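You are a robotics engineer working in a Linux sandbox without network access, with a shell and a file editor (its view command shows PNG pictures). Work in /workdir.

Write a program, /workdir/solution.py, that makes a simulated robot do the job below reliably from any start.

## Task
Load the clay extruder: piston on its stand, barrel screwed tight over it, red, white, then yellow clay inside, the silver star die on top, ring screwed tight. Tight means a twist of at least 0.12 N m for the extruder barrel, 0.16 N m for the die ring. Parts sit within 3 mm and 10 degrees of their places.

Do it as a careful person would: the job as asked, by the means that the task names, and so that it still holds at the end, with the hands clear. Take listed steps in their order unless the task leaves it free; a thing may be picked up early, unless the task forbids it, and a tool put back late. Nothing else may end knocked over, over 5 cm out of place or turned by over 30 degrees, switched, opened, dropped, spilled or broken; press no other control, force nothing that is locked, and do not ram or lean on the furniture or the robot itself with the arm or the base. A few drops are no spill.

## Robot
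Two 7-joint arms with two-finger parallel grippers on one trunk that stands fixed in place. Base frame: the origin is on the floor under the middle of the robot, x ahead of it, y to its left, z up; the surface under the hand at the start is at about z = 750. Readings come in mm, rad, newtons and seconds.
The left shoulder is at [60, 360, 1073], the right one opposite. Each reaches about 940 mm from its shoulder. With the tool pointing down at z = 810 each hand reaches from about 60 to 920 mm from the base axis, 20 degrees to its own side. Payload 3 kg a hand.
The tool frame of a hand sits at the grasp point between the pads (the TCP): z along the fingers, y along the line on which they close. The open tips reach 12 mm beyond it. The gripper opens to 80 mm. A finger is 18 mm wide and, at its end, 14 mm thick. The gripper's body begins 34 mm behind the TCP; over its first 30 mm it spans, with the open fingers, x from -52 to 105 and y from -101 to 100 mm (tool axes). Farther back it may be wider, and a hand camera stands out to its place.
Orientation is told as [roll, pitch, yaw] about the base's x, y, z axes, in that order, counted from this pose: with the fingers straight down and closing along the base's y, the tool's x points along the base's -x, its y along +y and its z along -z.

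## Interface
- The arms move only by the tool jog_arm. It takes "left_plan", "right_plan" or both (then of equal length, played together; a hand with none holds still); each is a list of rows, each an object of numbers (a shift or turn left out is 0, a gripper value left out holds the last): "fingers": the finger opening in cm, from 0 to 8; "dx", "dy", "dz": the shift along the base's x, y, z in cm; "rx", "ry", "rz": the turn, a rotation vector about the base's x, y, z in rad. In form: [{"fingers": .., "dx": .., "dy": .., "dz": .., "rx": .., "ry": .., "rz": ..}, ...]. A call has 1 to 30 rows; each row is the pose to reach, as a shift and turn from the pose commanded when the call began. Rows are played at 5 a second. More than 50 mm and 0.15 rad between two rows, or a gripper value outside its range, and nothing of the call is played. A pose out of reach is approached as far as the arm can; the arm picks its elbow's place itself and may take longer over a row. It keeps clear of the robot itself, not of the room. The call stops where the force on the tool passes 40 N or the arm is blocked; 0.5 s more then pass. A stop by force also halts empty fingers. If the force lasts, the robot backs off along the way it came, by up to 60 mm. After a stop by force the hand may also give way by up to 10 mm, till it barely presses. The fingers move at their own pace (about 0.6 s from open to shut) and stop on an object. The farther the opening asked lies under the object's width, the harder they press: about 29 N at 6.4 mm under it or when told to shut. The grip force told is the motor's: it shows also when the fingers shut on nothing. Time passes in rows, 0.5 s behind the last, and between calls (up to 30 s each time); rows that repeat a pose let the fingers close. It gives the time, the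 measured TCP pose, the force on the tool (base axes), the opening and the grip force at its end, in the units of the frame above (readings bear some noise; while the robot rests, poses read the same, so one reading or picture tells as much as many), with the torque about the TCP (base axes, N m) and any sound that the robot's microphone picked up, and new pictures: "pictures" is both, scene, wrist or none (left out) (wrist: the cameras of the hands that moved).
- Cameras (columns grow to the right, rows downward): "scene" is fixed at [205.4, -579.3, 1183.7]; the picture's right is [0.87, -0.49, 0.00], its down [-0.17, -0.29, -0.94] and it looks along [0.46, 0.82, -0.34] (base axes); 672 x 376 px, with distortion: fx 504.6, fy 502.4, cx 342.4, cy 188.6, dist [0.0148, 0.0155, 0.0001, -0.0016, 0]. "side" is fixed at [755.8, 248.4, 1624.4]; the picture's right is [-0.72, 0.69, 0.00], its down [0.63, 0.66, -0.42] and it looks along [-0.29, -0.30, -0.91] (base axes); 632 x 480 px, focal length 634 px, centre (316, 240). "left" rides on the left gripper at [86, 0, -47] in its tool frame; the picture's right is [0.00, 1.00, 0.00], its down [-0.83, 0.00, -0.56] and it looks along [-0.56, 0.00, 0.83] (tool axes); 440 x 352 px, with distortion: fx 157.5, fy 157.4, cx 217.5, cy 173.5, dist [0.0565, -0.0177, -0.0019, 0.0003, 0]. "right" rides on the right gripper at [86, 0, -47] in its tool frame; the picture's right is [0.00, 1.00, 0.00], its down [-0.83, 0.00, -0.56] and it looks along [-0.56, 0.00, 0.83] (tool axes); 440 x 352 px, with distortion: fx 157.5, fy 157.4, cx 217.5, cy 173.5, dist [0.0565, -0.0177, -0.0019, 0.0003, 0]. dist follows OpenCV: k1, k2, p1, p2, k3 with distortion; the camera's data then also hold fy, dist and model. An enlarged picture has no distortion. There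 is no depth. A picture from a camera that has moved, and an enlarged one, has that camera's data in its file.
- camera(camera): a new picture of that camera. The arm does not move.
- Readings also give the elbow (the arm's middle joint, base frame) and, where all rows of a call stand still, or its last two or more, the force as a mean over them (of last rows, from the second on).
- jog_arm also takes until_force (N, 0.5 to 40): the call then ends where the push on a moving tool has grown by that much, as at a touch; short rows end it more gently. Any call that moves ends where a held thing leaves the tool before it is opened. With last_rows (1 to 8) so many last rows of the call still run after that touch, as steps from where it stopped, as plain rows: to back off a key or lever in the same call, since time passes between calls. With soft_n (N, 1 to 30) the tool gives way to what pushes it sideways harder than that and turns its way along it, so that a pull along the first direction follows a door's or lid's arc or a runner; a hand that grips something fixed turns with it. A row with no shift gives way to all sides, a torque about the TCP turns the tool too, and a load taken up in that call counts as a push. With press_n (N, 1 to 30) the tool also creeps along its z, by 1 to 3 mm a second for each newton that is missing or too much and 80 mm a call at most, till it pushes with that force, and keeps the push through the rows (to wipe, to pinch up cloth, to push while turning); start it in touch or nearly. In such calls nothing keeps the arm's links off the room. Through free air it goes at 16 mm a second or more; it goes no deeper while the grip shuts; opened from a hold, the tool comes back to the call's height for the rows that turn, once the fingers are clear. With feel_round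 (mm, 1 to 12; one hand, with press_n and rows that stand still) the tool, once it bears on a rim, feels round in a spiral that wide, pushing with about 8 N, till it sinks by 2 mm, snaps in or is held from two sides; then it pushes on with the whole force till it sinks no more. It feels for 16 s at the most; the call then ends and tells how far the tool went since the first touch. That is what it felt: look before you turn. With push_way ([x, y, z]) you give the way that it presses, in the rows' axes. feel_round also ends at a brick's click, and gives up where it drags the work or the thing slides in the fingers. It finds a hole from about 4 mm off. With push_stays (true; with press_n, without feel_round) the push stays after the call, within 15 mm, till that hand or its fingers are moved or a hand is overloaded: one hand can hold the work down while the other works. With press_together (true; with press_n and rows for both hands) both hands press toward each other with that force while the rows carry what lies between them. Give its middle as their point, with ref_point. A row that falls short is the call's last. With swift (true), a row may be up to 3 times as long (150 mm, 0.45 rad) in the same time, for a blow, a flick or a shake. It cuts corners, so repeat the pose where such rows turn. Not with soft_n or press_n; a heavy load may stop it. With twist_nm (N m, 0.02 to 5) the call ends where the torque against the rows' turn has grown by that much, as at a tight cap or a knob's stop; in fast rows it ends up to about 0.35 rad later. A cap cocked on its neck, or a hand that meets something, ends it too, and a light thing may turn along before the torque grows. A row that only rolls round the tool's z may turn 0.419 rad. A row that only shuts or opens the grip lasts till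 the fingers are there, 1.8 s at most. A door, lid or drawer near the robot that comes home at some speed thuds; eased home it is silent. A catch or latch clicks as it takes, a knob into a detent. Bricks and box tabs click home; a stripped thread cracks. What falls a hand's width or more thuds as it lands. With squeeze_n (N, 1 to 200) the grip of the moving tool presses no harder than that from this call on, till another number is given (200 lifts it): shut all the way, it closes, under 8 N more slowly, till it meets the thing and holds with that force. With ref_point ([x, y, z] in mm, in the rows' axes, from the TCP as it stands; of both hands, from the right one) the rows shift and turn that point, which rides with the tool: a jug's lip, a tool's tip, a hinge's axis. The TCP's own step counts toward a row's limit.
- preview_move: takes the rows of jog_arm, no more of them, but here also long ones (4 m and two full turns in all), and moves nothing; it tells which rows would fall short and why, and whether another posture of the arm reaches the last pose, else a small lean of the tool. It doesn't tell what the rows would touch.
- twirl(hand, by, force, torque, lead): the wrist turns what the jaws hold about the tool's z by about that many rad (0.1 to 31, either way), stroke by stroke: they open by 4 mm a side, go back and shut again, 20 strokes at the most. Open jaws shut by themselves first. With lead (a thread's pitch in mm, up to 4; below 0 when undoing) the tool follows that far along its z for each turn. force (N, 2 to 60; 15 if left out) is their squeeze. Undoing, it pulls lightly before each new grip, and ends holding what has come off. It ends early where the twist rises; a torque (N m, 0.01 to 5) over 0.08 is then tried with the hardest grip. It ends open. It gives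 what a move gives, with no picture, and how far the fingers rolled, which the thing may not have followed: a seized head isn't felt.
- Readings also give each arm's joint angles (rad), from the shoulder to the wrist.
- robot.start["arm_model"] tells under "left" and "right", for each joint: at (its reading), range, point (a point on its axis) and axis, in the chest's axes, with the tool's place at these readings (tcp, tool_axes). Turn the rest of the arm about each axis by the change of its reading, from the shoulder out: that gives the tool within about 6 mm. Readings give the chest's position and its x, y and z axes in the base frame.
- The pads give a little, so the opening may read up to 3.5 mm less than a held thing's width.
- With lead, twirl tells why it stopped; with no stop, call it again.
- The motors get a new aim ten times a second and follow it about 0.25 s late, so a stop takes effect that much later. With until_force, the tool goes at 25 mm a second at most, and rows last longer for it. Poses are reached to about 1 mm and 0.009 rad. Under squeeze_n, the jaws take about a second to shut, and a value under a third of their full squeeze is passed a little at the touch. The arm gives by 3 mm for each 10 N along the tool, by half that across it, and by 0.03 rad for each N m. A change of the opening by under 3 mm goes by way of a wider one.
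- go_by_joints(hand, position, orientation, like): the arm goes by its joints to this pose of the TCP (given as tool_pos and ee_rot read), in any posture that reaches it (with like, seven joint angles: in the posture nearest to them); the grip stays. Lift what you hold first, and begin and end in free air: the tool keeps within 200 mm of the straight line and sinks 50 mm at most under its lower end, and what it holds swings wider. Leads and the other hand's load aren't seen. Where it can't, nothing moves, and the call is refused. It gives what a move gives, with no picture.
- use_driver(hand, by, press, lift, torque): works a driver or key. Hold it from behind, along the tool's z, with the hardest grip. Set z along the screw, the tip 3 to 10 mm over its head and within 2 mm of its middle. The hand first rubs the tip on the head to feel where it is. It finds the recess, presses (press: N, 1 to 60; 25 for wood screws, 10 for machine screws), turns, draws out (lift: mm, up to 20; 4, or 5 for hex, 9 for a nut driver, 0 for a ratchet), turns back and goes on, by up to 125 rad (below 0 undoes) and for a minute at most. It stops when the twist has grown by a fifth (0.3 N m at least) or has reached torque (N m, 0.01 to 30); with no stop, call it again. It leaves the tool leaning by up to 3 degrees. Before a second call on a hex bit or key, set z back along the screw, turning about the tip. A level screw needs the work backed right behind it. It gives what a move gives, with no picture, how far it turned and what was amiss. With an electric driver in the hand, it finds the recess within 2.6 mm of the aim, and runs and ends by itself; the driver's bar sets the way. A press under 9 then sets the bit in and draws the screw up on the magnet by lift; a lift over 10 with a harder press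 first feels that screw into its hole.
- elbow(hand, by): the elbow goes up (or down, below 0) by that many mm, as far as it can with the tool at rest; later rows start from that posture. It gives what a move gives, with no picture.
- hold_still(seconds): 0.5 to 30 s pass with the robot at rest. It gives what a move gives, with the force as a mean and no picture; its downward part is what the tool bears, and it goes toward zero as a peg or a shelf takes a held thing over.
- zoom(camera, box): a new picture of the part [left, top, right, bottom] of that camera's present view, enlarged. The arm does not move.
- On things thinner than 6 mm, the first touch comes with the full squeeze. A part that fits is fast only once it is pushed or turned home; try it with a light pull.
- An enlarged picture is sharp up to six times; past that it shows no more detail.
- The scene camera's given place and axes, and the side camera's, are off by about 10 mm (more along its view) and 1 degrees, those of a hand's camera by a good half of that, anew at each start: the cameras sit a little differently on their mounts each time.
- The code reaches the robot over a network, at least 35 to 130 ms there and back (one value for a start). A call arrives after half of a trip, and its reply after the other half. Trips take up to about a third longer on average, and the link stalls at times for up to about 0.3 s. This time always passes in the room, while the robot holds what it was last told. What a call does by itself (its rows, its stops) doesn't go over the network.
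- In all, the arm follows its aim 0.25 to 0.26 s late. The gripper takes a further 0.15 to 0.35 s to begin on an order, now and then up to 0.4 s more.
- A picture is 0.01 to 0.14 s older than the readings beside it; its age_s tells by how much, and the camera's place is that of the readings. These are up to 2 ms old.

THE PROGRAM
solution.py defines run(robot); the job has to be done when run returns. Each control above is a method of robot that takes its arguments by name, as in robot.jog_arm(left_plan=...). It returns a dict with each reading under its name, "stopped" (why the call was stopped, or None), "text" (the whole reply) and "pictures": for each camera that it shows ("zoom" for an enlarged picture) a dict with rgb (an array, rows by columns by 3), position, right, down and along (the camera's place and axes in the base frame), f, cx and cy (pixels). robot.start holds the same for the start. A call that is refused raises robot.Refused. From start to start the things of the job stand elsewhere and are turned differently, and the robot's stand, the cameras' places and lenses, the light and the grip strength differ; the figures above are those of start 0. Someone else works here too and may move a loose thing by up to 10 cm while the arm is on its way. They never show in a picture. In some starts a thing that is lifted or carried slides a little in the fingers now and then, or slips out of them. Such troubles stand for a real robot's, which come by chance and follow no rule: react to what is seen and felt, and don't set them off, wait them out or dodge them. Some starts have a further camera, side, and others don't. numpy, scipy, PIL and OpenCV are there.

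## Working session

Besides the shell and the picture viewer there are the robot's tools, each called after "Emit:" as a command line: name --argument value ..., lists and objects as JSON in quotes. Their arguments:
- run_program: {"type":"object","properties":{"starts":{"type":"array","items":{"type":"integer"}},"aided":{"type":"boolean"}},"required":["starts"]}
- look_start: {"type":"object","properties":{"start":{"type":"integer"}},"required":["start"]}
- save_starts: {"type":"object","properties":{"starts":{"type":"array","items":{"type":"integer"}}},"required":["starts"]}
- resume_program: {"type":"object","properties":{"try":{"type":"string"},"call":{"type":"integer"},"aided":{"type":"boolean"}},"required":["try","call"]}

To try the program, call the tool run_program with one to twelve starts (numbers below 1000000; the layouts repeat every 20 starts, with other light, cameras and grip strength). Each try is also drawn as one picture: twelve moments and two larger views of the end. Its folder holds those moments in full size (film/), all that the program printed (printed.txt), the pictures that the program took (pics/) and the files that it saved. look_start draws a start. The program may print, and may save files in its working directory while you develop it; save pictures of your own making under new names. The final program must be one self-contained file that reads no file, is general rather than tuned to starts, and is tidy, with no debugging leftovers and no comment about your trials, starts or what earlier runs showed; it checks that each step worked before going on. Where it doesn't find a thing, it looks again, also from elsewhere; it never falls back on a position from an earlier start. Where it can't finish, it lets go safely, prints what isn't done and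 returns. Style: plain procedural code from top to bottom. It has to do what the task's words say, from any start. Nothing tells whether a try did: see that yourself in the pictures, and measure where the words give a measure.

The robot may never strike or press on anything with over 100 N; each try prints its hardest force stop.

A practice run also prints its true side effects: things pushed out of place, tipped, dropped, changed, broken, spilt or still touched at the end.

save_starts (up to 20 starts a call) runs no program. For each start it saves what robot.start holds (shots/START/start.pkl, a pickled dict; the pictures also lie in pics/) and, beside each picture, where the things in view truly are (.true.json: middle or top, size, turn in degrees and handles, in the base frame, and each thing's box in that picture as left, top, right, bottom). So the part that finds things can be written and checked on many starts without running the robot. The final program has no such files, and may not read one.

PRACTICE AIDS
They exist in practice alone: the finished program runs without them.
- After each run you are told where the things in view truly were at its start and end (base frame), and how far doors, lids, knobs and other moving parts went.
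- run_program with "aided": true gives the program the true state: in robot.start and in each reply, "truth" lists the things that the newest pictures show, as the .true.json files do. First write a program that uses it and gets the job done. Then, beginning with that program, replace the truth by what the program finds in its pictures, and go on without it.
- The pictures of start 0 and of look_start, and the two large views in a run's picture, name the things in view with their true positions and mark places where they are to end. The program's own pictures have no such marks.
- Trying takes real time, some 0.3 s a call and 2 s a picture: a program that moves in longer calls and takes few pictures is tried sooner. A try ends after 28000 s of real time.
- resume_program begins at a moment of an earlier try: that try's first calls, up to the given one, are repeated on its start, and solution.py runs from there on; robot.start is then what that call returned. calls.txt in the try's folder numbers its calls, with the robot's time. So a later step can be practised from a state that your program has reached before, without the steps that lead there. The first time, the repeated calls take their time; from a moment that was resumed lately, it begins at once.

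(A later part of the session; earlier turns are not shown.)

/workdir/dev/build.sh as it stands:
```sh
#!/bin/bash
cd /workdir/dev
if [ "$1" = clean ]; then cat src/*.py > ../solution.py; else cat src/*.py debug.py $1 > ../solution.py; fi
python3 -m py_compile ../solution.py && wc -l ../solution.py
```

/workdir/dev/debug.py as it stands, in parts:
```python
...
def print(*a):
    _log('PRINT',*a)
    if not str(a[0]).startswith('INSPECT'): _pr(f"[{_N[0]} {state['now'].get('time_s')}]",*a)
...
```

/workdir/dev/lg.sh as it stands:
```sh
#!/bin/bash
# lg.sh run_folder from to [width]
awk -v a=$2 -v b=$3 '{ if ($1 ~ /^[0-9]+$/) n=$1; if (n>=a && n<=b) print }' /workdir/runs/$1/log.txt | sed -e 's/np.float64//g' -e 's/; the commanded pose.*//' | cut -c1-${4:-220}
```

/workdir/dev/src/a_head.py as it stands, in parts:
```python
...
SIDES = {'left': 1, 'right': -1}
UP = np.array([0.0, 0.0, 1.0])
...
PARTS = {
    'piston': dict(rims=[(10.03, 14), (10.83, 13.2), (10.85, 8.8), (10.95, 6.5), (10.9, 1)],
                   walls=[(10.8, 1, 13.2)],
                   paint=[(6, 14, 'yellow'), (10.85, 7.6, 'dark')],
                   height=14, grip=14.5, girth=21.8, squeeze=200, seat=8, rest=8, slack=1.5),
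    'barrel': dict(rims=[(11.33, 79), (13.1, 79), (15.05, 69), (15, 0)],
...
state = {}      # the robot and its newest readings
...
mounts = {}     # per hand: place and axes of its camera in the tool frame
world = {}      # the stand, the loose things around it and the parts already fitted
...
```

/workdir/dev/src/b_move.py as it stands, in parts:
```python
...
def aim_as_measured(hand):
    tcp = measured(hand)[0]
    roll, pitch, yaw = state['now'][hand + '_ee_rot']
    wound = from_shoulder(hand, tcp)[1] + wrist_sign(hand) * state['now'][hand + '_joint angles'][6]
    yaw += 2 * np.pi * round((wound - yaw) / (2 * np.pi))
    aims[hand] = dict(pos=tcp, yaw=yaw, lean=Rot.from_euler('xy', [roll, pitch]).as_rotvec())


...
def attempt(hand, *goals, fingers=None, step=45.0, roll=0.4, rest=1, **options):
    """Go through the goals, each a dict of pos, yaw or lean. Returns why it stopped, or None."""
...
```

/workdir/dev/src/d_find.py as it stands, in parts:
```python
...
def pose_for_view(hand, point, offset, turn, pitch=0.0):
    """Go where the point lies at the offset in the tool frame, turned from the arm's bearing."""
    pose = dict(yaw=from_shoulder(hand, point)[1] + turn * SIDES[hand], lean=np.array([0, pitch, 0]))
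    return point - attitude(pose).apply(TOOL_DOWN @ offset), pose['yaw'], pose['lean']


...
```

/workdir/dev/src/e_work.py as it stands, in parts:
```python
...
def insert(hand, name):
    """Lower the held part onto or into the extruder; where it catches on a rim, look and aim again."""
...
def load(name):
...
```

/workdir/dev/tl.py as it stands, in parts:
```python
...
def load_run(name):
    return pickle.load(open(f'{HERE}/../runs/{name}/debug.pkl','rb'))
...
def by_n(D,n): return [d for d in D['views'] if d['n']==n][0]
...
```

View /workdir/view/v.png

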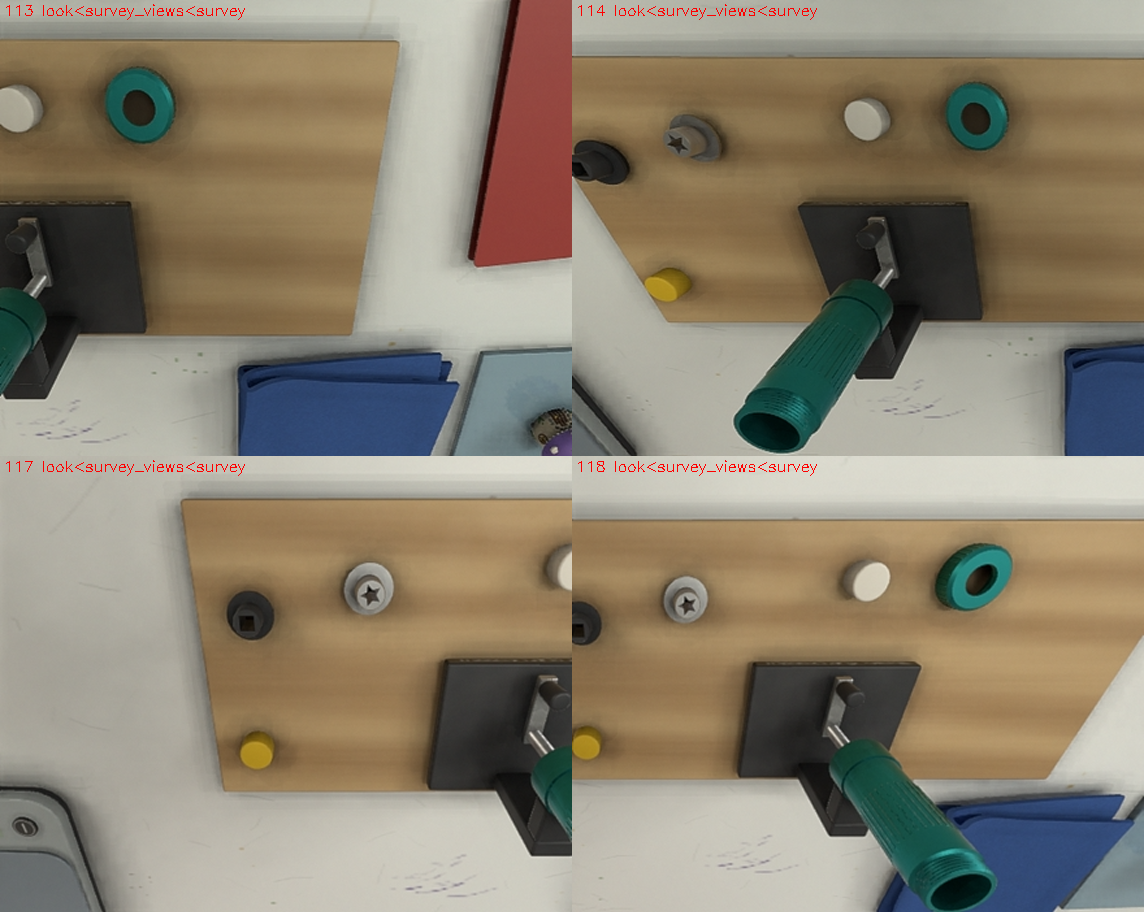

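```bash
cd /workdir; dev/lg.sh 017_start6 56 61 250; dev/lg.sh 017_start7 170 183 250; python3 - <<'E'
import sys; sys.path.insert(0,'dev')
from tl import *
for r in('017_start6','017_start7','017_start8','017_start1'):
    D=load_run(r); last={}
    print(r)
    for d in D['views']:
        seen={}
        for t in d['truth'] or []:
            if any(k in t['name'] for k in('piston','slug','die','barrel','stand')):
                key=t['name']
                if 'slug' in key:
                    c=np.array(t['centre']); cands=[k for k in last if k.startswith('slug')]
                    near=[k for k in cands if np.linalg.norm(last[k]-c)<3]
                    key=near[0] if near else 'slug%d'%len(cands)
                c=np.array(t['centre'])
                if key not in last or np.linalg.norm(last[key]-c)>3:
                    if d['n']>30 and c[2]<810: print('  ',d['n'],key,c,t['tilt'],t['size'],t['foot_top_z'])
                last[key]=c
E
```

```text
57 85.7 pick R 12  {'until_force': 6} pos [675.0, 30.2, 818.0] rot [-0.005, 0.002, 2.241] F [0.3, 1.2, 0.4] M [-0.01, 0.01, -0.02] w 40.6 0.0 j7 -1.679 
58 87.2 pick R 2 0.0 {'squeeze_n': 200} pos [675.0, 30.2, 818.0] rot [-0.005, 0.002, 2.241] F [-0.09, -0.29, 0.06] M [-0.05, 0.01, 0.0] w 30.1 27.8 j7 -1.679 
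     fit [59] pick at [674.83  30.83 759.73] d [-0.15 -0.13 -0.  ] tilt [-0.  0.] q 0.9
60 89.3 travel<insert R 8   pos [692.7, -45.5, 951.4] rot [-0.007, 0.007, 2.185] F [0.1, -0.7, 0.2] M [0.07, 0.0, 0.0] w 0.2 20.0 j7 -1.731 stopped in row 7 (right hand): the held thing left the tool
PRINT Setback with the barrel: stopped in row 7 (right hand): the held thing left the tool
61 90.8 let_go<make_safe R 2 1.02  pos [693.1, -44.7, 950.8] rot [-0.007, 0.005, 2.18] F [-0.22, 0.1, -0.15] M [0.0, 0.01, 0.01] w 10.0 0.1 j7 -1.728 
170 254.5 pick L 7   pos [620.4, 188.2, 800.6] rot [0.0, -0.004, -2.197] F [1.2, 0.5, -0.1] M [-0.01, 0.0, 0.0] w 46.0 0.0 j7 -1.852 
     fit [171] recognise<pick at [619.4  187.74 758.57] d [-0.27 -0.36  0.  ] tilt [ 0. -0.] q 0.84
172 256.6 pick L 7  {'until_force': 6} pos [619.2, 188.1, 772.4] rot [0.0, -0.002, -2.197] F [0.3, -0.8, -0.2] M [-0.02, 0.0, -0.02] w 46.0 0.0 j7 -1.843 
173 258.5 pick L 2 0.0 {'squeeze_n': 200} pos [619.2, 188.1, 772.4] rot [0.002, -0.002, -2.197] F [0.02, 0.11, 0.06] M [-0.02, 0.0, 0.02] w 35.2 22.9 j7 -1.843 
     fit [174] pick at [619.04 187.74 758.57] d [-0.35  0.    0.  ] tilt [0. 0.] q 0.79
175 260.6 travel<insert L 12   pos [627.6, 167.9, 979.7] rot [0.002, -0.005, -2.199] F [-0.4, -1.5, -1.6] M [0.15, -0.01, 0.0] w 0.0 17.6 j7 -1.848 stopped in row 7 (left hand): the held thing left the tool
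PRINT Setback with the ring: stopped in row 7 (left hand): the held thing left the tool
176 262.0 let_go<make_safe L 2 1.0  pos [627.3, 170.7, 980.4] rot [0.005, -0.004, -2.196] F [0.06, -0.02, 0.06] M [-0.02, -0.01, 0.01] w 9.9 0.2 j7 -1.848 
177 266.2 travel<survey_views<survey L 18   pos [651.2, 148.6, 993.7] rot [0.002, -0.002, 0.005] F [-0.11, 0.08, -0.01] M [-0.01, -0.03, 0.01] w 9.9 0.1 j7 0.333 
180 268.7 travel<park<make_room L 9   pos [479.7, 383.5, 1051.6] rot [0.002, -0.002, 0.003] F [-0.35, 1.07, 0.44] M [0.0, 0.02, 0.0] w 9.9 0.2 j7 0.047 
181 271.3 travel<survey_views<survey R 10   pos [652.9, -105.2, 992.1] rot [-0.003, -0.003, -0.005] F [0.71, 0.88, -0.21] M [0.0, -0.01, 0.0] w 59.9 0.1 j7 0.45 
     identify {'ring': ([687.4, 142.5, 758.6], (1.0)), 'square die': ([635.3, -148.2, 758.6], (1.0))}
017_start6
017_start7
   178 die ring [686. 143. 766.] 180 [36.0, 36.0, 14.0] [759.0, 773.0]
   242 die ring [837.  61. 757.] 180 [36.0, 36.0, 14.0] [750.0, 764.0]
017_start8
   161 star die [ 748. -182.  770.] 0 [26.0, 26.0, 22.0] [759.0, 781.0]
   178 star die [ 739. -192.  770.] 0 [26.0, 26.0, 22.0] [759.0, 781.0]
017_start1
   101 slug3 [ 721. -134.  767.] 0 [21.0, 21.0, 16.0] [759.0, 775.0]
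```

```bash
cd /workdir; dev/lg.sh 017_start8 155 158 230; dev/lg.sh 017_start8 172 175 230;  dev/lg.sh 017_start8 186 221 200 | grep -v "survey_views\|park"
```

```text
155 229.2 pick R 7  {'until_force': 6} pos [741.6, -189.9, 780.9] rot [-0.005, 0.0, 2.218] F [0.4, -0.5, 0.1] M [-0.02, 0.04, 0.01] w 24.7 0.0 j7 -2.142 
156 230.6 pick R 2 0.0 {'squeeze_n': 200} pos [741.6, -190.0, 780.7] rot [-0.005, 0.0, 2.218] F [-0.09, 0.1, -0.02] M [-0.01, -0.01, -0.03] w 13.8 32.3 j7 -2.142 
     fit [157] pick at [ 741.39 -190.02  759.23] d [-0.59 -0.43  0.  ] tilt [-0. -0.] q 0.56
158 232.8 travel<insert R 11   pos [730.3, -142.7, 971.3] rot [-0.005, 0.0, 2.222] F [-1.1, 3.0, 0.5] M [-0.26, -0.05, 0.03] w 0.0 25.0 j7 -2.028 stopped in row 8 (right hand): the held thing left the tool
PRINT Setback with the star die: stopped in row 8 (right hand): the held thing left the tool
172 256.4 pick R 7  {'until_force': 6} pos [748.1, -181.4, 781.1] rot [0.002, -0.009, 2.227] F [0.3, -0.2, 0.7] M [0.04, 0.03, 0.01] w 24.9 0.0 j7 -2.293 
173 257.8 pick R 2 0.0 {'squeeze_n': 200} pos [748.1, -181.5, 781.1] rot [0.002, -0.009, 2.227] F [-0.04, 0.04, -0.15] M [0.02, 0.02, -0.01] w 13.7 32.4 j7 -2.295 
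     fit [174] pick at [ 748.02 -181.76  759.23] d [0.53 0.41 0.  ] tilt [-0. -0.] q 0.57
175 259.8 travel<insert R 11   pos [743.1, -169.6, 972.3] rot [-0.006, -0.01, 2.231] F [-1.0, 2.6, 0.2] M [-0.28, -0.08, 0.01] w 0.0 24.9 j7 -2.21 stopped in row 7 (right hand): the held thing left the tool
PRINT Setback with the star die: stopped in row 7 (right hand): the held thing left the tool
187 281.1 pick R 7   pos [739.5, -192.1, 809.9] rot [0.002, -0.003, 2.215] F [1.6, 0.5, 0.5] M [0.0, 0.02, 0.01] w 25.1 0.0 j7 -1.491 
     fit [188] recognise<pick at [ 739.08 -191.64  759.23] d [-0.91  0.03  0.  ] tilt [-0. -0.] q 0.77
189 283.4 pick R 7  {'until_force': 6} pos [738.1, -191.7, 780.9] rot [0.002, -0.003, 2.215] F [-0.2, 0.0, -1.2] M [0.01, -0.03, 0.01] w 25.1 0.1 j7 -1.48 
190 284.7 pick R 2 0.0 {'squeeze_n': 200} pos [738.1, -191.6, 780.9] rot [0.002, -0.003, 2.215] F [-0.21, 0.11, 0.12] M [-0.05, 0.0, 0.02] w 14.0 31.9 j7 -1.48 
     fit [191] pick at [ 738.43 -192.33  759.23] d [-0.65 -0.69 -0.  ] tilt [-0. -0.] q 0.57
192 287.6 travel<insert R 11   pos [701.2, -30.9, 966.5] rot [0.0, -0.007, 2.227] F [-0.1, 0.1, -0.5] M [-0.01, 0.03, -0.02] w 14.0 31.9 j7 -1.306 
     fit [193] check_hold<insert at [701.48 -31.51 944.81] d [-0.04  0.02 -0.02] tilt [ 0.04 -0.26] q 0.55
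     fit [193] check_hold<insert at [701.3  -31.31 944.62] d [-0.22  0.23 -0.21] tilt [ 0.05 -0.36] q 0.54
     fit [194] locate_stand<insert at [700.4  -30.89 844.23] d [-0.06  0.38  0.  ] tilt [-0.  0.] q 0.76
195 289.7 centre_over_stand<insert R 5   pos [699.8, -30.0, 946.4] rot [0.002, -0.007, 2.227] F [0.4, 0.6, -0.4] M [0.0, -0.05, 0.01] w 14.0 32.2 j7 -1.295 
196 292.1 insert R 9  {'until_force': 4} pos [699.8, -30.7, 939.3] rot [0.002, -0.007, 2.227] F [-0.6, 0.5, 0.3] M [-0.01, 0.0, 0.0] w 14.0 32.2 j7 -1.293 
197 294.2 insert R 8  {'press_n': 5} pos [700.0, -30.6, 939.1] rot [0.002, -0.005, 2.227] F [-0.57, -0.9, 4.66] M [-0.07, -0.01, 0.01] w 14.0 32.4 j7 -1.292 
     fit [198] check_hold<insert at [700.31 -31.3  917.41] d [ 0.   -0.01 -0.02] tilt [ 0.03 -0.08] q 0.64
     fit [198] check_hold<insert at [700.35 -31.25 917.34] d [ 0.04  0.04 -0.09] tilt [-0.29 -0.08] q 0.64
199 296.2 let_go R 2 2.5  pos [699.9, -30.6, 939.2] rot [0.0, -0.007, 2.227] F [-0.08, 0.12, 0.18] M [0.02, 0.0, 0.0] w 24.5 0.1 j7 -1.293 
200 297.6 travel<inspect R 4 6.0  pos [700.0, -31.3, 976.3] rot [0.0, -0.007, 2.22] F [-0.14, 0.03, 0.17] M [0.0, 0.03, -0.04] w 59.6 0.1 j7 -1.299 
202 298.8 travel<inspect R 4 6.0  pos [658.7, 20.5, 977.0] rot [-0.003, -0.003, 2.217] F [0.1, 0.3, 0.3] M [-0.03, 0.02, 0.0] w 59.6 0.1 j7 -1.105 
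PRINT Setback with the star die: the arm fell short
     identify {'ring': ([607.9, -19.8, 759.2], (1.0)), 'square die': ([635.8, -198.7, 759.2], (1.0))}
     identify {'star die': ([767.4, -363.1, 759.2], (1.0)), 'ring': ([607.9, -19.8, 759.2], (1.0)), 'square die': ([635.8, -198.7, 759.2], (1.0))}
217 322.0 travel<pick R 19 2.5  pos [767.5, -362.9, 960.2] rot [0.0, 0.0, 2.274] F [0.15, -0.06, -0.09] M [-0.03, 0.01, 0.0] w 24.8 0.1 j7 -1.719 
     fit [218] recognise<check_undisturbed<pick at [ 771.41 -363.29  759.23] d [ 4.04 -0.22  0.  ] tilt [-0. -0.] q 0.16
219 324.1 pick R 7   pos [768.7, -363.4, 809.6] rot [0.0, 0.0, 2.274] F [-1.1, 0.4, 0.1] M [0.01, -0.01, 0.0] w 24.8 0.0 j7 -1.712 
     fit [220] recognise<pick at [ 775.4  -363.35  759.23] d [ 8.03 -0.28 -0.  ] tilt [ 0. -0.] q 0.17
PRINT Setback with the star die: the star die is not where it was seen
PRINT Not done: star die, ring (the star die could not be fitted).
wall 595
```

```bash
cd /workdir; sed -n 198,204p runs/017_start8/calls.txt | cut -c1-600; grep -n "fell short" -B3 runs/017_start7/log.txt | cut -c1-220; cat runs/017_start8/printed.txt | tail -3; ls runs/017_start8/pics | head -3
```

```text
198 294.3 s zoom
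199 296.2 s jog_arm
200 297.6 s jog_arm
201 297.7 s zoom
202 298.8 s jog_arm
203 303.0 s jog_arm
204 303.0 s zoom
327-     identify {'ring': ([831.8, 62.8, 758.6], np.float64(1.0)), 'square die': ([635.3, -148.5, 758.6], np.float64(1.0))}
328-248 355.3 travel<park<make_room R 10   pos [480.6, -380.2, 1048.4] rot [-0.002, 0.0, -0.002] F [-0.68, -0.53, -0.07] M [0.0, 0.0, 0.03] w 59.9 0.0 j7 -0.023 
329-249 359.4 travel<pick L 19 4.54  pos [808.5, 83.9, 980.5] rot [0.0, 0.0, -2.115] F [-0.4, 0.1, -0.1] M [0.03, -0.01, 0.02] w 45.2 0.1 j7 -1.806 
330:PRINT Setback with the ring: the arm fell short
--
334-     identify {'ring': ([831.6, 62.4, 758.6], np.float64(1.0)), 'square die': ([635.1, -148.4, 758.6], np.float64(1.0))}
335-257 372.6 travel<park<make_room R 10   pos [482.1, -384.1, 1052.8] rot [0.007, -0.002, 0.002] F [-0.76, -0.73, 0.0] M [0.0, 0.0, -0.01] w 59.9 0.0 j7 -0.045 
336-258 376.8 travel<pick L 19 4.54  pos [808.6, 83.1, 977.6] rot [0.0, 0.0, -2.126] F [-0.3, -0.6, 0.5] M [0.05, -0.03, -0.03] w 45.2 0.0 j7 -1.843 
337:PRINT Setback with the ring: the arm fell short
[202 298.8] Setback with the star die: the arm fell short
[220 324.1] Setback with the star die: the star die is not where it was seen
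[220 324.1] Not done: star die, ring (the star die could not be fitted).
000_left.json
000_left.png
000_right.json
```

```bash
cd /workdir; for s in 1 2 3 4 5 6 7 8; do echo == $s; grep INSPECT runs/017_start$s/log.txt | sed 's/PRINT INSPECT//' | awk '{printf "%s | ", $0} END {print ""}' | sed -E 's/([0-9]\.[0-9]{2})[0-9]+/\1/g; s/ +/ /g'; grep " screw" runs/017_start$s/log.txt | grep "press_n" | awk '{ for(i=1;i<=NF;i++) if($i=="M") m=$(i+3); t=($0 ~ /twist_nm/)?(($0 ~ /torque grew/)?"T":"S"):"s"; printf "%s%s ", t, m } END {print ""}' | tr -d ']'; done
```

```text
== 1
 piston [ 0.3 -0.66 0.66] [-0.76 0.55] 0.83 0.65 | barrel [0.56 0.79 0.26] [ 0.13 -0.8 ] 0.81 0.5 | red clay [-0.33 -5.05 2.75] [0. 0.] 0.16 1.0 | white clay [ 0.54 -2.06 -1.19] [-0. 0.] 0.99 0.0 | yellow clay [ 1.49 3.2 -3.06] [0. 0.] 0.88 0.82 | star die [-0.23 0.27 0.26] [ 0.29 -0.72] 0.68 1.0 | ring [-0.27 0.02 0.27] [0.66 0.08] 0.83 1.0 | 
S-0.02 S0.03 S-0.04 T0.08 s0.08 s0.16 s0.19 s0.61 S-0.02 S-0.01 S0.01 T0.21 s0.3 
== 2
 piston [ 0.36 0.39 -0.2 ] [-0.14 -0.48] 0.91 0.59 | barrel [ 1.28 1.04 -0. ] [-0.2 -1.13] 0.74 0.50 | red clay [1.2 0.11 0.36] [ 0. -0.] 0.91 0.5 | 
S0.01 S0.0 S-0.03 T0.12 s0.15 s0.25 
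== 3
 piston [0.17 0.35 0. ] [-0.44 -0.22] 0.90 0.97 | barrel [0.77 0.65 0.39] [-0.73 -0.64] 0.90 0.5 | red clay [ 1.59 -1.71 -2.46] [-0. 0.] 0.99 0.38 | white clay [-0.91 1.92 -1.35] [ 0. -0.] 0.95 0.0 | yellow clay [ 1.08 -2.56 -0.6 ] [-0. 0.] 0.90 0.99 | star die [ 0.22 -0.29 0.35] [-0.48 -0.2 ] 0.67 1.0 | ring [ 0.96 -0.49 0.31] [0.56 0.19] 0.81 1.0 | 
S-0.03 S-0.04 S0.04 T0.08 s0.05 s0.17 s0.16 s0.24 S0.0 S-0.03 S-0.05 T0.14 s0.23 s0.21 s0.11 s0.16 s0.11 s0.23 s0.37 
== 4
 piston [-0.21 -0.12 0.19] [0.73 0.49] 0.84 1.0 | barrel [0.94 0.88 0.4 ] [-0.77 -0.9 ] 0.86 0.5 | red clay [ 0.64 -1.05 -1.59] [-0. 0.] 0.99 0.15 | white clay [-0.53 -0.67 -1.8 ] [0. 0.] 0.99 0.0 | yellow clay [ 1.35 0.19 -1.36] [0. 0.] 0.86 0.88 | star die [ 0.08 -0.33 0.39] [-0.53 0.15] 0.68 1.0 | ring [ 0.48 -0.34 0.39] [-0.24 0.28] 0.75 1.0 | 
S-0.04 S-0.01 S-0.04 T0.11 s0.03 s0.16 s0.18 s0.53 S0.03 S-0.05 S-0.01 T0.06 s0.11 s0.1 s0.08 s0.0 s0.21 s0.3 
== 5
 piston [ 0.15 -0.11 0.44] [-0.2 -0.22] 0.78 0.50 | barrel [0.7 0.14 0. ] [-0.16 -0.43] 0.85 0.5 | red clay [ 2.17 -0.08 0.78] [-0. 0.] 0.93 0.29 | white clay [ 0.2 -0.54 0.08] [-0. -0.] 0.95 0.0 | yellow clay [ 0.48 1.13 -0.62] [ 0. -0.] 0.91 0.99 | star die [ 0.14 -0.08 0.42] [-0.46 -0.3 ] 0.74 1.0 | ring [ 0.75 -0.5 0.23] [ 1. -0.14] 0.71 1.0 | 
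S0.02 S-0.03 S-0.02 T0.14 s0.16 s0.18 s0.19 s0.68 S0.0 S0.02 S-0.04 T0.05 s0.12 s0.19 s0.28 
== 6
 piston [ 0.21 -0.61 0.19] [-0.73 1.06] 0.82 0.58 | barrel [0.22 0.48 0.06] [-0.51 0.83] 0.81 0.5 | red clay [-0.47 -0.47 -1.59] [-0. 0.] 0.99 0.37 | white clay [-0.23 -0.21 -0.45] [0. 0.] 0.99 0.0 | yellow clay [ 0.61 -0.43 0.55] [-0. 0.] 0.79 0.83 | star die [-0.07 -0.05 0.39] [ 0.72 -0.13] 0.70 1.0 | ring [ 0.24 -0.15 0.47] [0.11 0.41] 0.80 1.0 | 
S0.05 S-0.04 S-0.04 T0.1 s0.17 s0.2 s0.49 S-0.02 S-0.04 S-0.03 T0.12 s0.17 s0.17 s0.18 s0.04 s-0.07 s0.31 
== 7
 piston [-0. 0.01 -0.02] [-0.5 -0.02] 0.86 0.68 | barrel [ 1.08 0.37 -0.27] [-0.52 0.29] 0.85 0.5 | red clay [ 0.81 -0.41 -1.71] [-0. 0.] 0.99 0.29 | white clay [-0.8 -1.73 -1.18] [0. 0.] 0.99 0.0 | yellow clay [-0.26 -0.42 -1.25] [0. 0.] 0.99 0.59 | star die [0.55 0.28 0.27] [ 0.32 -0.32] 0.76 1.0 | 
S-0.06 S0.0 S-0.03 T0.05 s0.17 s0.19 s0.18 s0.32 
== 8
 piston [ 0.19 -0.01 -0.13] [-0.81 -0.01] 0.85 0.67 | barrel [ 0.79 -0.25 -0.05] [-0.43 -0.36] 0.86 0.5 | red clay [ 0.46 -0.3 -2.66] [0. 0.] 0.72 0.23 | white clay [ 1.38 1.33 -1.02] [-0. 0.] 0.99 0.0 | yellow clay [ 1.48 -0.81 -0.89] [-0. 0.] 0.99 0.86 | 
S-0.02 S0.03 S-0.05 T0.11 s0.18 s0.19 s0.19 s0.1 s0.49 
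```

```bash
cd /workdir; cat > dev/resume.py <<'E'


def restore_from(run_name, n):
    """Development: take world and mounts from the newest view at or before call n."""
    D=_pk.load(open(f'/workdir/runs/{run_name}/debug.pkl','rb'))
    d=[d for d in D['views'] if d['n']<=n][-1]; s=next(iter(D['snap'].values()))
    state.update(s['state']); world.update(d['world']); mounts.update(d['mounts']); _N[0]=n
    return D
def resume(robot, run_name, n):
    state.update(robot=robot, now=dict(robot.start))
    D=restore_from(run_name,n)
    for hand in SIDES: aim_as_measured(hand)
    return D
E
cat > dev/x.py <<'E'
def _run0(robot):
    resume(robot,'017_start8',201)
    top=world['stand']+UP*95
    pos,yaw,lean=pose_for_view('right',top,(86,0,38),-1.75)
    _pr(pos,yaw,aims)
    _pr(attempt('right',dict(pos=pos,yaw=yaw,lean=lean),dict(pos=pos),fingers=60))
    _pr(state['now']['text'])
E
cd dev; ./build.sh "resume.py x.py"; python3 - <<'E'
from tl import *
D=load_run('017_start8'); print(by_n(D,201)['world']['stand'])
E
head -c 600 base.py
```

```text
943 ../solution.py
[700.31 -31.3  844.23]
import numpy as np, cv2, pickle
from scipy.spatial.transform import Rotation as Rot
np.set_printoptions(precision=2,suppress=True,linewidth=170)
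S={}
R0=np.diag([-1.,1,-1])
AL=np.array([-0.5616,0,0.8274]); MOUNT=np.stack([[0,1,0],np.cross(AL,[0,1,0]),AL],1)
def init(robot): S.update(robot=robot,st=dict(robot.start),data=[])
def call(name,**kw):
    r=getattr(S['robot'],name)(**kw); S['st'].update({k:v for k,v in r.items() if k!='pictures'}); return r
def pos(h): return np.array(S['st'][h+'_tool_pos'])
def rot(h): return Rot.from_euler('xyz',S['st'][h+'_ee_rot'])
def ori(yaw,pitch=0): return Ro
```

Emit:
resume_program --try "017_start8" --call 201

```text
start 8: the program ran to its end; ended at 299 s after 1 calls; force stops 0; side effects: none; picture: runs/018_start8/film.png
truly, at the start (base frame, mm): piston middle [593.0, 76.0, 766.0], turned -132.0 degrees; clay slug middle [725.0, -135.0, 767.0], turned -90.0 degrees; clay slug middle [624.0, -86.0, 767.0], turned 104.0 degrees; clay slug middle [595.0, -219.0, 767.0], turned -59.0 degrees; star die middle [742.0, -189.0, 770.0], turned 144.0 degrees; extruder barrel middle [729.0, 95.0, 798.0], turned -22.0 degrees; die ring middle [607.0, -19.0, 766.0], turned -155.0 degrees; square die middle [635.0, -198.0, 770.0], turned -90.0 degrees; notebook middle [615.0, 335.0, 756.0], turned 7.0 degrees; extruder stand middle [705.0, -30.0, 809.0], turned -90.0 degrees; clay work board middle [670.0, -30.0, 754.0], turned -90.0 degrees; microfibre cloth middle [865.0, 168.0, 761.0], its own corners [[789.0, 251.0, 753.0], [785.0, 241.0, 759.0], [773.0, 236.0, 762.0], [795.0, 252.0, 770.0]], 27% lying open
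truly, at the end (base frame, mm): piston middle [701.0, -31.0, 859.0], turned -126.0 degrees; clay slug middle [702.0, -31.0, 874.0], turned -83.0 degrees; clay slug middle [701.0, -31.0, 890.0], turned -150.0 degrees; clay slug middle [701.0, -30.0, 906.0], turned -94.0 degrees; star die middle [700.0, -31.0, 928.0], turned 145.0 degrees; extruder barrel middle [701.0, -31.0, 884.0], turned -24.0 degrees; die ring middle [607.0, -19.0, 766.0], turned -155.0 degrees; extruder stand middle [706.0, -31.0, 809.0], turned -91.0 degrees; clay work board middle [670.0, -30.0, 754.0], turned -90.0 degrees; square die middle [635.0, -198.0, 770.0], turned -90.0 degrees; notebook middle [615.0, 335.0, 756.0], turned 7.0 degrees; microfibre cloth middle [865.0, 168.0, 761.0], its own corners [[789.0, 251.0, 753.0], [785.0, 241.0, 759.0], [773.0, 236.0, 762.0], [795.0, 252.0, 770.0]], 27% lying open; unbaked clay toadstool middle [850.0, 350.0, 782.0], turned -70.0 degrees; baking tile middle [850.0, 350.0, 753.0], turned -87.0 degrees
truly, parts that move: top pedestal drawer slides from 0 (shut) to 455 (open) mm: 0 at the start, 0 to 0 on the way, 0 at the end; scale power key slides from 0 (shut) to 2 (open) mm: -0 at the start, -0 to -0 on the way, -0 at the end; scale tare key slides from 0 (shut) to 2 (open) mm: -0 at the start, -0 to -0 on the way, -0 at the end; dial turns from 0 (shut) to 355 (open) degrees: 0 at the start, 0 to 0 on the way, 0 at the end
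[648.03  36.98 977.23] 2.224259764457668 {'left': {'pos': array([ 478.3,  382.5, 1049.6]), 'yaw': 0.004, 'lean': array([0., 0., 0.])}, 'right': {'pos': array([700.1, -31.1, 976.5]), 'yaw': 2.22, 'lean': array([ 0.  , -0.01,  0.  ])}}
the arm fell short
time_s: 298.8
left_tool_pos: [478.3, 382.7, 1049.6]
left_ee_rot: [0.003, 0.0, 0.004]
left_force: [0.3, 0.5, 0.3]
left_moment: [0.0, 0.04, 0.0]
left_width: 59.4
left_finger_force: 0.1
left_joint angles: [0.003, -0.367, -0.054, 2.515, -0.026, 0.991, -0.03]
left_elbow: [23.1, 365.2, 1397.8]
right_tool_pos: [659.7, 19.2, 977.8]
right_ee_rot: [-0.004, 0.0, 2.221]
right_force: [0.7, -0.2, 1.0]
right_moment: [-0.02, 0.0, 0.01]
right_width: 59.9
right_finger_force: 0.0
right_joint angles: [2.857, -1.297, -1.606, 1.391, -1.297, 1.585, -1.119]
right_elbow: [379.0, -370.0, 1155.2]
right hand out of reach, approached as far as the arm can: row 2 (row 2: joint 1 at its end (1 is at the shoulder); short by 22.0 mm and 0.0 rad)
right joints allow a turn about the tool's z of: [3.142, -2.443]
chest position: [0.1, 0.2, 1072.9]
chest axes: [[1.0, 0.0, -0.0001], [0.0, 1.0, -0.0001], [0.0001, 0.0001, 1.0]]
```

```bash
cd /workdir/dev; cat > t9.py <<'E'
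from tl import *
for run in sys.argv[1:]:
    D=load_run(run); prev=None
    for d in D['views']:
        w=d['world']
        if w.get('held') and 'hold' in w:
            h=w['hold']
            if prev is not None and prev[0]==w['held'] and (np.linalg.norm(prev[1][0]-h[0])>0.5):
                print(run,d['n'],w['held'],'shift',h[0]-prev[1][0],'tilt',np.degrees(h[1][:2,2]-prev[1][1][:2,2]),d['where'][:30],'w',d['width'])
            prev=(w['held'],h)
        else: prev=None
E
python3 t9.py 016_start0 017_start{1..8}; grep -c "check_hold<insert" ../runs/017_start*/log.txt | tr '\n' ' '; for s in 1 2 3 4 5 6 7 8; do grep -o " insert [LR] [0-9]*  {'until" ../runs/017_start$s/log.txt | wc -l; done | tr '\n' ' '
```

```text
016_start0 144 yellow clay shift [-1.61 -0.08  0.89] tilt [2.12 0.78] look<locate_stand<insert w 19.7
017_start1 124 red clay shift [-5.54 -0.23 -0.08] tilt [32.36  2.66] look<look_at<check_hold w 19.7
017_start1 125 red clay shift [-9.29  0.7  -0.92] tilt [17.48  1.31] look<locate_stand<insert w 19.7
017_start1 130 red clay shift [ 8.21 -1.56  2.43] tilt [-9.28  1.56] look<look_at<check_hold w 19.7
017_start1 172 yellow clay shift [-1.   -0.08  2.48] tilt [2.47 0.93] look<locate_stand<insert w 19.3
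017_start3 42 piston shift [-0.07  0.01  1.86] tilt [ 0.61 -0.05] look<locate_stand<insert w 20.7
017_start4 145 yellow clay shift [-0.86 -0.21  0.58] tilt [2.27 0.19] look<locate_stand<insert w 19.8
017_start5 102 red clay shift [-1.57 -0.03  0.89] tilt [2.53 0.33] look<locate_stand<insert w 19.8
017_start5 141 yellow clay shift [-1.48  0.05  0.94] tilt [2.72 0.24] look<locate_stand<insert w 19.6
017_start7 102 red clay shift [-1.36 -0.05  0.77] tilt [ 1.74 -0.18] look<locate_stand<insert w 19.8
017_start7 233 ring shift [-0.54 -0.24  0.13] tilt [1.68 0.25] look<look_at<check_hold w 35.3
../runs/017_start1/log.txt:52 ../runs/017_start2/log.txt:12 ../runs/017_start3/log.txt:36 ../runs/017_start4/log.txt:28 ../runs/017_start5/log.txt:32 ../runs/017_start6/log.txt:28 ../runs/017_start7/log.txt:88 ../runs/017_start8/log.txt:32 9 3 8 7 7 7 12 6 
```

```bash
cd /workdir/dev; ./lg.sh 017_start1 114 141 190 | grep -v "check_hold" | cut -c1-170; python3 - <<'E'
from tl import *
D=load_run('017_start1'); print([(d['n'],d['where'][5:22]) for d in D['views'] if 112<d['n']<142])
for d in D['views']:
    if 112<d['n']<142 and 'check_hold' in d['where']: print(d['n'],[(t['centre'],t['tilt']) for t in d['truth'] if 'slug' in t['name'] and t['centre'][2]>800])
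E
```

```text
114 203.0 pick R 7  {'until_force': 6} pos [721.1, -133.8, 778.2] rot [0.002, 0.002, 2.201] F [0.5, -0.5, 0.0] M [0.0, 0.01, -0.05] w 31.6 0.1 j7 -2.066 
115 205.0 pick R 2 0.0 {'squeeze_n': 15} pos [721.1, -133.8, 778.1] rot [0.002, 0.002, 2.201] F [-0.35, 0.15, -0.17] M [0.02, 0.0, 0.02] w 19.7 15.8 j7 -2.066 
     fit [116] pick at [ 721.04 -133.7   759.66] d [ 0.24  0.22 -0.  ] tilt [-0. -0.] q 0.63
117 207.8 travel<insert R 10   pos [702.5, -30.8, 963.0] rot [0.003, 0.007, 2.223] F [0.8, -0.6, -0.7] M [0.05, 0.01, 0.04] w 19.7 15.6 j7 -1.874 
     fit [119] locate_stand<insert at [700.67 -30.3  844.66] d [ 0.06  0.21 -0.  ] tilt [0. 0.] q 0.82
120 210.0 centre_over_stand<insert R 5   pos [700.8, -30.7, 944.5] rot [0.003, 0.007, 2.225] F [-0.4, -0.9, 0.3] M [-0.03, 0.01, 0.01] w 19.7 15.5 j7 -1.876 
121 212.6 insert R 10  {'until_force': 4} pos [701.1, -30.3, 935.9] rot [0.003, 0.007, 2.225] F [-0.3, 0.6, -1.1] M [0.0, 0.02, -0.01] w 19.7 15.7 j7 -1.878 
123 214.8 insert R 6   pos [700.8, -29.5, 962.3] rot [0.003, 0.007, 2.225] F [0.8, 0.3, -0.3] M [0.01, 0.0, -0.02] w 19.7 16.1 j7 -1.881 
     fit [125] locate_stand<insert at [700.59 -29.83 844.66] d [-0.08  0.47 -0.  ] tilt [-0. -0.] q 0.77
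126 218.3 centre_over_stand<insert R 11   pos [697.5, -21.8, 946.4] rot [0.152, 1.061, 2.316] F [-0.2, -0.6, 0.9] M [0.01, 0.0, -0.03] w 19.7 15.9 j7 -1.309 
127 220.6 insert R 8  {'until_force': 4} pos [698.3, -22.5, 940.2] rot [0.152, 1.059, 2.316] F [-0.1, 0.6, 0.1] M [-0.02, -0.02, 0.02] w 19.7 16.2 j7 -1.302 
129 222.6 insert R 5   pos [698.1, -22.0, 959.4] rot [0.152, 1.059, 2.316] F [0.3, 0.4, -0.1] M [-0.02, 0.0, 0.01] w 19.7 15.1 j7 -1.319 
     fit [131] locate_stand<insert at [698.7  -31.31 844.66] d [-1.88 -1.48  0.  ] tilt [-0.  0.] q 0.58
132 224.8 centre_over_stand<insert R 5   pos [693.6, -23.1, 944.5] rot [0.141, 0.794, 2.283] F [-0.2, -0.1, -0.2] M [-0.01, -0.04, 0.0] w 19.7 15.6 j7 -1.431 
133 227.4 insert R 9  {'until_force': 4} pos [694.4, -22.2, 939.2] rot [0.139, 0.794, 2.283] F [0.0, 0.6, 0.4] M [0.02, -0.05, 0.0] w 19.7 15.1 j7 -1.428 stopped in row 9
134 229.6 insert R 8  {'press_n': 5} pos [695.6, -23.3, 939.0] rot [0.134, 0.794, 2.279] F [-0.54, 1.63, 4.42] M [0.06, -0.04, 0.01] w 19.7 15.6 j7 -1.424 
136 231.5 let_go R 2 3.1  pos [695.5, -23.3, 939.1] rot [0.133, 0.794, 2.279] F [-0.14, 0.02, 0.19] M [0.01, 0.01, 0.01] w 30.8 0.1 j7 -1.424 
137 234.1 travel<inspect R 10 6.0  pos [700.0, -30.7, 961.1] rot [-0.002, 0.002, 2.227] F [0.15, 0.09, 0.09] M [0.03, 0.01, 0.02] w 60.2 0.0 j7 -1.871 
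139 235.7 travel<inspect R 4 6.0  pos [648.6, 38.0, 960.0] rot [-0.002, 0.003, 2.227] F [-0.32, 0.46, 0.05] M [-0.03, 0.03, 0.01] w 60.2 0.1 j7 -1.756 
     fit [140] inspect at [700.29 -36.55 869.41] d [-0.33 -5.05  2.75] tilt [0. 0.] q 0.17
PRINT INSPECT red clay [-0.33 -5.05  2.75] [0. 0.] 0.1675759937374703 1.0
     fit [138, 140] inspect at [700.76 -30.07 844.66] d [0.14 1.43 0.  ] tilt [-0. -0.] q 0.57
====== white clay call 140 wall 441
141 238.2 travel<pick R 6 3.1  pos [590.7, -126.6, 961.0] rot [0.0, -0.001, 2.087] F [-0.08, -0.55, -0.25] M [-0.03, 0.01, -0.01] w 30.7 0.0 j7 -1.766 
     fit [142] recognise<check_undisturbed<pick at [ 592.74 -123.53  759.66] d [ 1.    1.43 -0.  ] tilt [-0. -0.] q 0.87
[(113, 'look_at<pick'), (116, 'look_at<pick'), (118, 'look_at<check_hol'), (119, 'locate_stand<inse'), (122, 'look_at<check_hol'), (124, 'look_at<check_hol'), (125, 'locate_stand<inse'), (128, 'look_at<check_hol'), (130, 'look_at<check_hol'), (131, 'locate_stand<inse'), (135, 'look_at<check_hol'), (138, 'inspect'), (140, 'inspect')]
118 [([703.0, -31.0, 952.0], 0)]
122 [([701.0, -30.0, 925.0], 0)]
124 [([701.0, -30.0, 951.0], 0)]
128 [([704.0, -31.0, 935.0], 61)]
130 [([703.0, -30.0, 954.0], 61)]
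135 [([700.0, -30.0, 931.0], 46)]
```

```bash
cd /workdir/dev; python3 tl.py 017_start1 116,118,122,124,138,140 1.0 3; ./lg.sh 017_start1 121 125 190 | grep "check_hold"
```

```text
     fit [122] check_hold<insert at [701.08 -30.29 917.44] d [ 0.01 -0.   -0.03] tilt [-0.13  0.25] q 0.43
     fit [122] check_hold<insert at [700.79 -29.72 917.05] d [-0.29  0.57 -0.41] tilt [ 0.35 -1.23] q 0.55
     fit [122] check_hold<insert at [697.88 -25.75 917.51] d [ 3.13 -3.73 -3.19] tilt [ 17.47 -27.11] q 0.62
     fit [122] check_hold<insert at [698.4  -27.19 915.69] d [ 0.63 -1.23 -2.6 ] tilt [ 10.77 -11.25] q 0.5
     fit [122] check_hold<insert at [702.78 -33.28 920.68] d [-1.62  1.33  2.4 ] tilt [-8.82 14.11] q 0.46
     fit [122] check_hold<insert at [708.35 -35.36 925.05] d [0.93 3.19 4.38] tilt [-21.74  21.72] q 0.25
     fit [124] check_hold<insert at [697.61 -24.94 943.91] d [0.03 0.01 0.01] tilt [ 17.45 -27.12] q 0.3
     fit [124] check_hold<insert at [695.56 -24.74 941.04] d [-2.02  0.21 -2.87] tilt [ 14.12 -19.59] q 0.4
     fit [124] check_hold<insert at [691.37 -18.   944.76] d [-0.5  -0.53 -5.5 ] tilt [ 27.1  -41.92] q 0.52
     fit [124] check_hold<insert at [697.02 -22.86 941.12] d [ 2.58 -2.03 -5.25] tilt [ 21.8  -34.39] q 0.51
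     fit [124] check_hold<insert at [699.76 -28.05 944.01] d [-1.28  1.41  0.92] tilt [  8.59 -11.53] q 0.42
     fit [124] check_hold<insert at [701.9  -30.33 946.11] d [-2.6   3.63  2.13] tilt [ 0.83 -4.33] q 0.4
```

View /workdir/view/v.png

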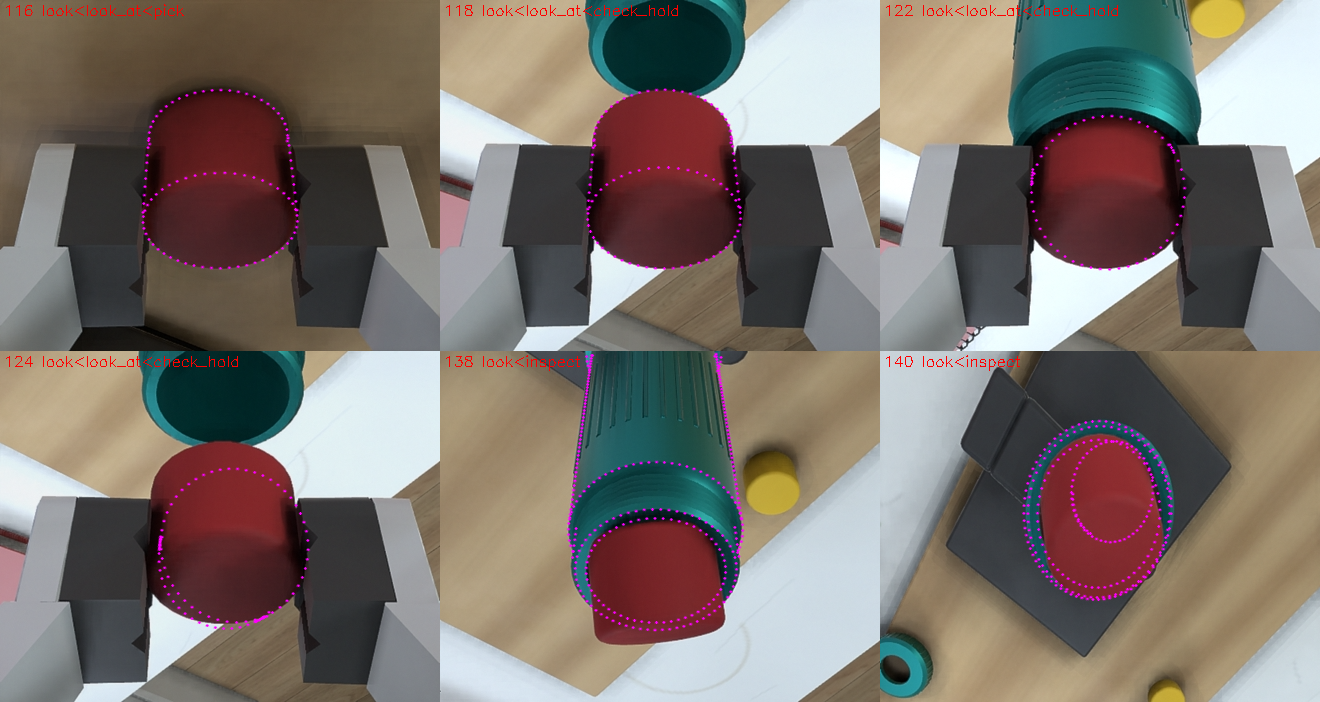

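```bash
cd /workdir/dev; cat > t10.py <<'E'
from tl import *
KEY={'piston':'piston','barrel':'barrel','red clay':'slug','white clay':'slug','yellow clay':'slug','star die':'star die','ring':'ring'}
def held_truth(d,name):
    c=[t for t in d['truth'] or [] if KEY[name] in t['name']]
    if not c: return None
    t=min(c,key=lambda t:np.linalg.norm(np.array(t['centre'])-d['tcp']))
    if np.linalg.norm(np.array(t['centre'])-d['tcp'])>45: return None
    return (np.array(t['centre'])-d['tcp'])@d['tool'],t['tilt']
if __name__=='__main__':
  for run in sys.argv[1:]:
    D=load_run(run); rows={}
    for d in D['views']:
        w=d['world']
        if w.get('held') and 'check_hold' in d['where']:
            r=held_truth(d,w['held'])
            if r: 
                P=PARTS[w['held']]; est=w['hold'][0]+w['hold'][1][:,2]*P['height']/2
                rows.setdefault(w['held'],[]).append((d['n'],r[0],r[1],P['grip']-P['height']/2,est))
    for n,rs in rows.items():
        if any(abs(r[1][2]-r[3])>1.3 or abs(r[1][0])>1.6 or r[2]>1 for r in rs): print(run,n,' | '.join(f"{r[0]} x{r[1][0]:.1f} dz{r[1][2]-r[3]:.1f} t{r[2]} (est x{r[4][0]:.1f} dz{r[4][2]-r[3]:.1f})" for r in rs))
E
python3 t10.py 016_start0 017_start{1..8}
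```

```text
016_start0 piston 41 x-0.7 dz1.3 t0 (est x-0.7 dz0.6) | 46 x-0.1 dz0.9 t0 (est x-0.7 dz0.6)
016_start0 yellow clay 143 x0.7 dz0.9 t0 (est x0.1 dz0.2) | 147 x0.2 dz0.6 t2 (est x-1.2 dz1.1)
016_start0 star die 162 x0.5 dz1.4 t0 (est x-0.1 dz0.5) | 167 x0.1 dz0.8 t0 (est x-0.1 dz0.5)
017_start1 barrel 63 x2.0 dz0.1 t0 (est x1.5 dz-0.1) | 71 x1.8 dz0.7 t0 (est x1.5 dz-0.1)
017_start1 red clay 118 x0.4 dz0.0 t0 (est x-0.1 dz-0.6) | 122 x-0.4 dz-0.1 t0 (est x-0.1 dz-0.6) | 124 x0.4 dz0.3 t0 (est x-1.2 dz0.8) | 128 x0.4 dz0.5 t61 (est x-8.0 dz2.6) | 130 x-0.2 dz-0.2 t61 (est x-1.1 dz3.3) | 135 x-0.1 dz0.3 t46 (est x-1.1 dz3.3)
017_start1 yellow clay 171 x-2.0 dz3.4 t1 (est x-2.2 dz0.9) | 176 x-2.1 dz3.7 t3 (est x-2.8 dz3.4)
017_start3 piston 41 x-1.9 dz0.5 t0 (est x-1.7 dz-1.4) | 46 x-1.7 dz0.4 t0 (est x-1.7 dz0.4)
017_start3 barrel 60 x1.1 dz-1.0 t0 (est x1.2 dz-0.6) | 67 x1.7 dz-0.5 t0 (est x1.2 dz-0.6)
017_start3 red clay 102 x1.3 dz-1.5 t1 (est x0.5 dz-1.6) | 109 x0.5 dz-1.5 t1 (est x0.5 dz-1.6)
017_start3 star die 167 x1.0 dz-1.8 t0 (est x0.7 dz-1.2) | 172 x0.3 dz-0.8 t0 (est x0.7 dz-1.2) | 174 x1.0 dz-0.9 t0 (est x0.7 dz-1.2) | 180 x0.5 dz-1.1 t0 (est x0.7 dz-1.2)
017_start3 ring 195 x0.4 dz1.0 t0 (est x0.2 dz1.1) | 203 x-0.3 dz2.0 t0 (est x0.2 dz1.1)
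017_start4 barrel 62 x-2.3 dz1.0 t0 (est x-2.7 dz0.7) | 70 x-2.2 dz0.6 t0 (est x-2.7 dz0.7)
017_start4 red clay 105 x-0.2 dz-1.3 t0 (est x-1.2 dz-0.9) | 110 x-0.5 dz-1.4 t0 (est x-1.2 dz-0.9)
017_start4 yellow clay 144 x1.7 dz-2.1 t0 (est x0.7 dz-2.0) | 151 x2.0 dz-2.5 t2 (est x0.1 dz-1.4)
017_start4 ring 189 x-1.4 dz0.6 t0 (est x-1.6 dz0.7) | 194 x-1.9 dz0.6 t0 (est x-1.6 dz0.7)
017_start5 piston 41 x-0.1 dz-1.4 t0 (est x-0.2 dz-0.3) | 46 x-0.2 dz-1.2 t0 (est x-0.2 dz-0.3)
017_start5 barrel 60 x1.7 dz-0.6 t0 (est x1.6 dz0.7) | 66 x2.0 dz-0.3 t0 (est x1.6 dz0.7)
017_start5 red clay 101 x-0.3 dz-0.1 t0 (est x-0.9 dz0.3) | 105 x-0.5 dz-1.0 t2 (est x-2.1 dz1.2)
017_start5 yellow clay 140 x2.0 dz-1.1 t0 (est x2.0 dz-0.4) | 145 x2.7 dz-1.1 t2 (est x0.9 dz0.5)
017_start5 star die 160 x0.3 dz-1.4 t0 (est x0.3 dz0.1) | 167 x0.0 dz-0.6 t0 (est x0.3 dz0.1)
017_start6 barrel 78 x1.0 dz2.2 t0 (est x0.5 dz1.0) | 83 x0.7 dz1.5 t0 (est x0.5 dz1.0)
017_start6 star die 177 x-0.2 dz1.1 t1 (est x-1.1 dz0.6) | 185 x-0.8 dz1.5 t1 (est x-1.1 dz0.6)
017_start6 ring 200 x-0.1 dz0.9 t0 (est x-0.4 dz0.8) | 206 x0.2 dz2.0 t0 (est x-0.4 dz0.8)
017_start7 piston 41 x0.6 dz-1.4 t0 (est x0.2 dz-0.9) | 47 x0.4 dz-1.0 t0 (est x0.2 dz-0.9)
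017_start7 red clay 101 x-1.2 dz-0.1 t0 (est x-0.6 dz-0.1) | 105 x-0.3 dz0.2 t2 (est x-1.7 dz0.7)
017_start7 ring 193 x2.1 dz-0.3 t180 (est x-0.6 dz0.4) | 198 x1.6 dz-0.2 t180 (est x-0.6 dz0.4) | 200 x1.7 dz-0.3 t180 (est x-0.6 dz0.4) | 205 x2.4 dz-0.2 t180 (est x-0.6 dz0.4) | 207 x1.2 dz0.2 t180 (est x-0.6 dz0.4) | 213 x1.9 dz-0.3 t180 (est x-0.6 dz0.4) | 215 x2.0 dz0.3 t180 (est x-0.6 dz0.4) | 223 x2.2 dz-0.4 t179 (est x-0.6 dz0.4) | 225 x1.3 dz-0.6 t179 (est x-0.6 dz0.4) | 231 x2.4 dz-0.2 t180 (est x-0.6 dz0.4) | 233 x2.3 dz0.0 t180 (est x-0.9 dz0.6) | 238 x1.6 dz-0.2 t179 (est x-0.9 dz0.6)
017_start8 piston 42 x-0.6 dz1.8 t0 (est x-0.9 dz1.3) | 47 x-0.5 dz1.4 t0 (est x-0.9 dz1.3)
```

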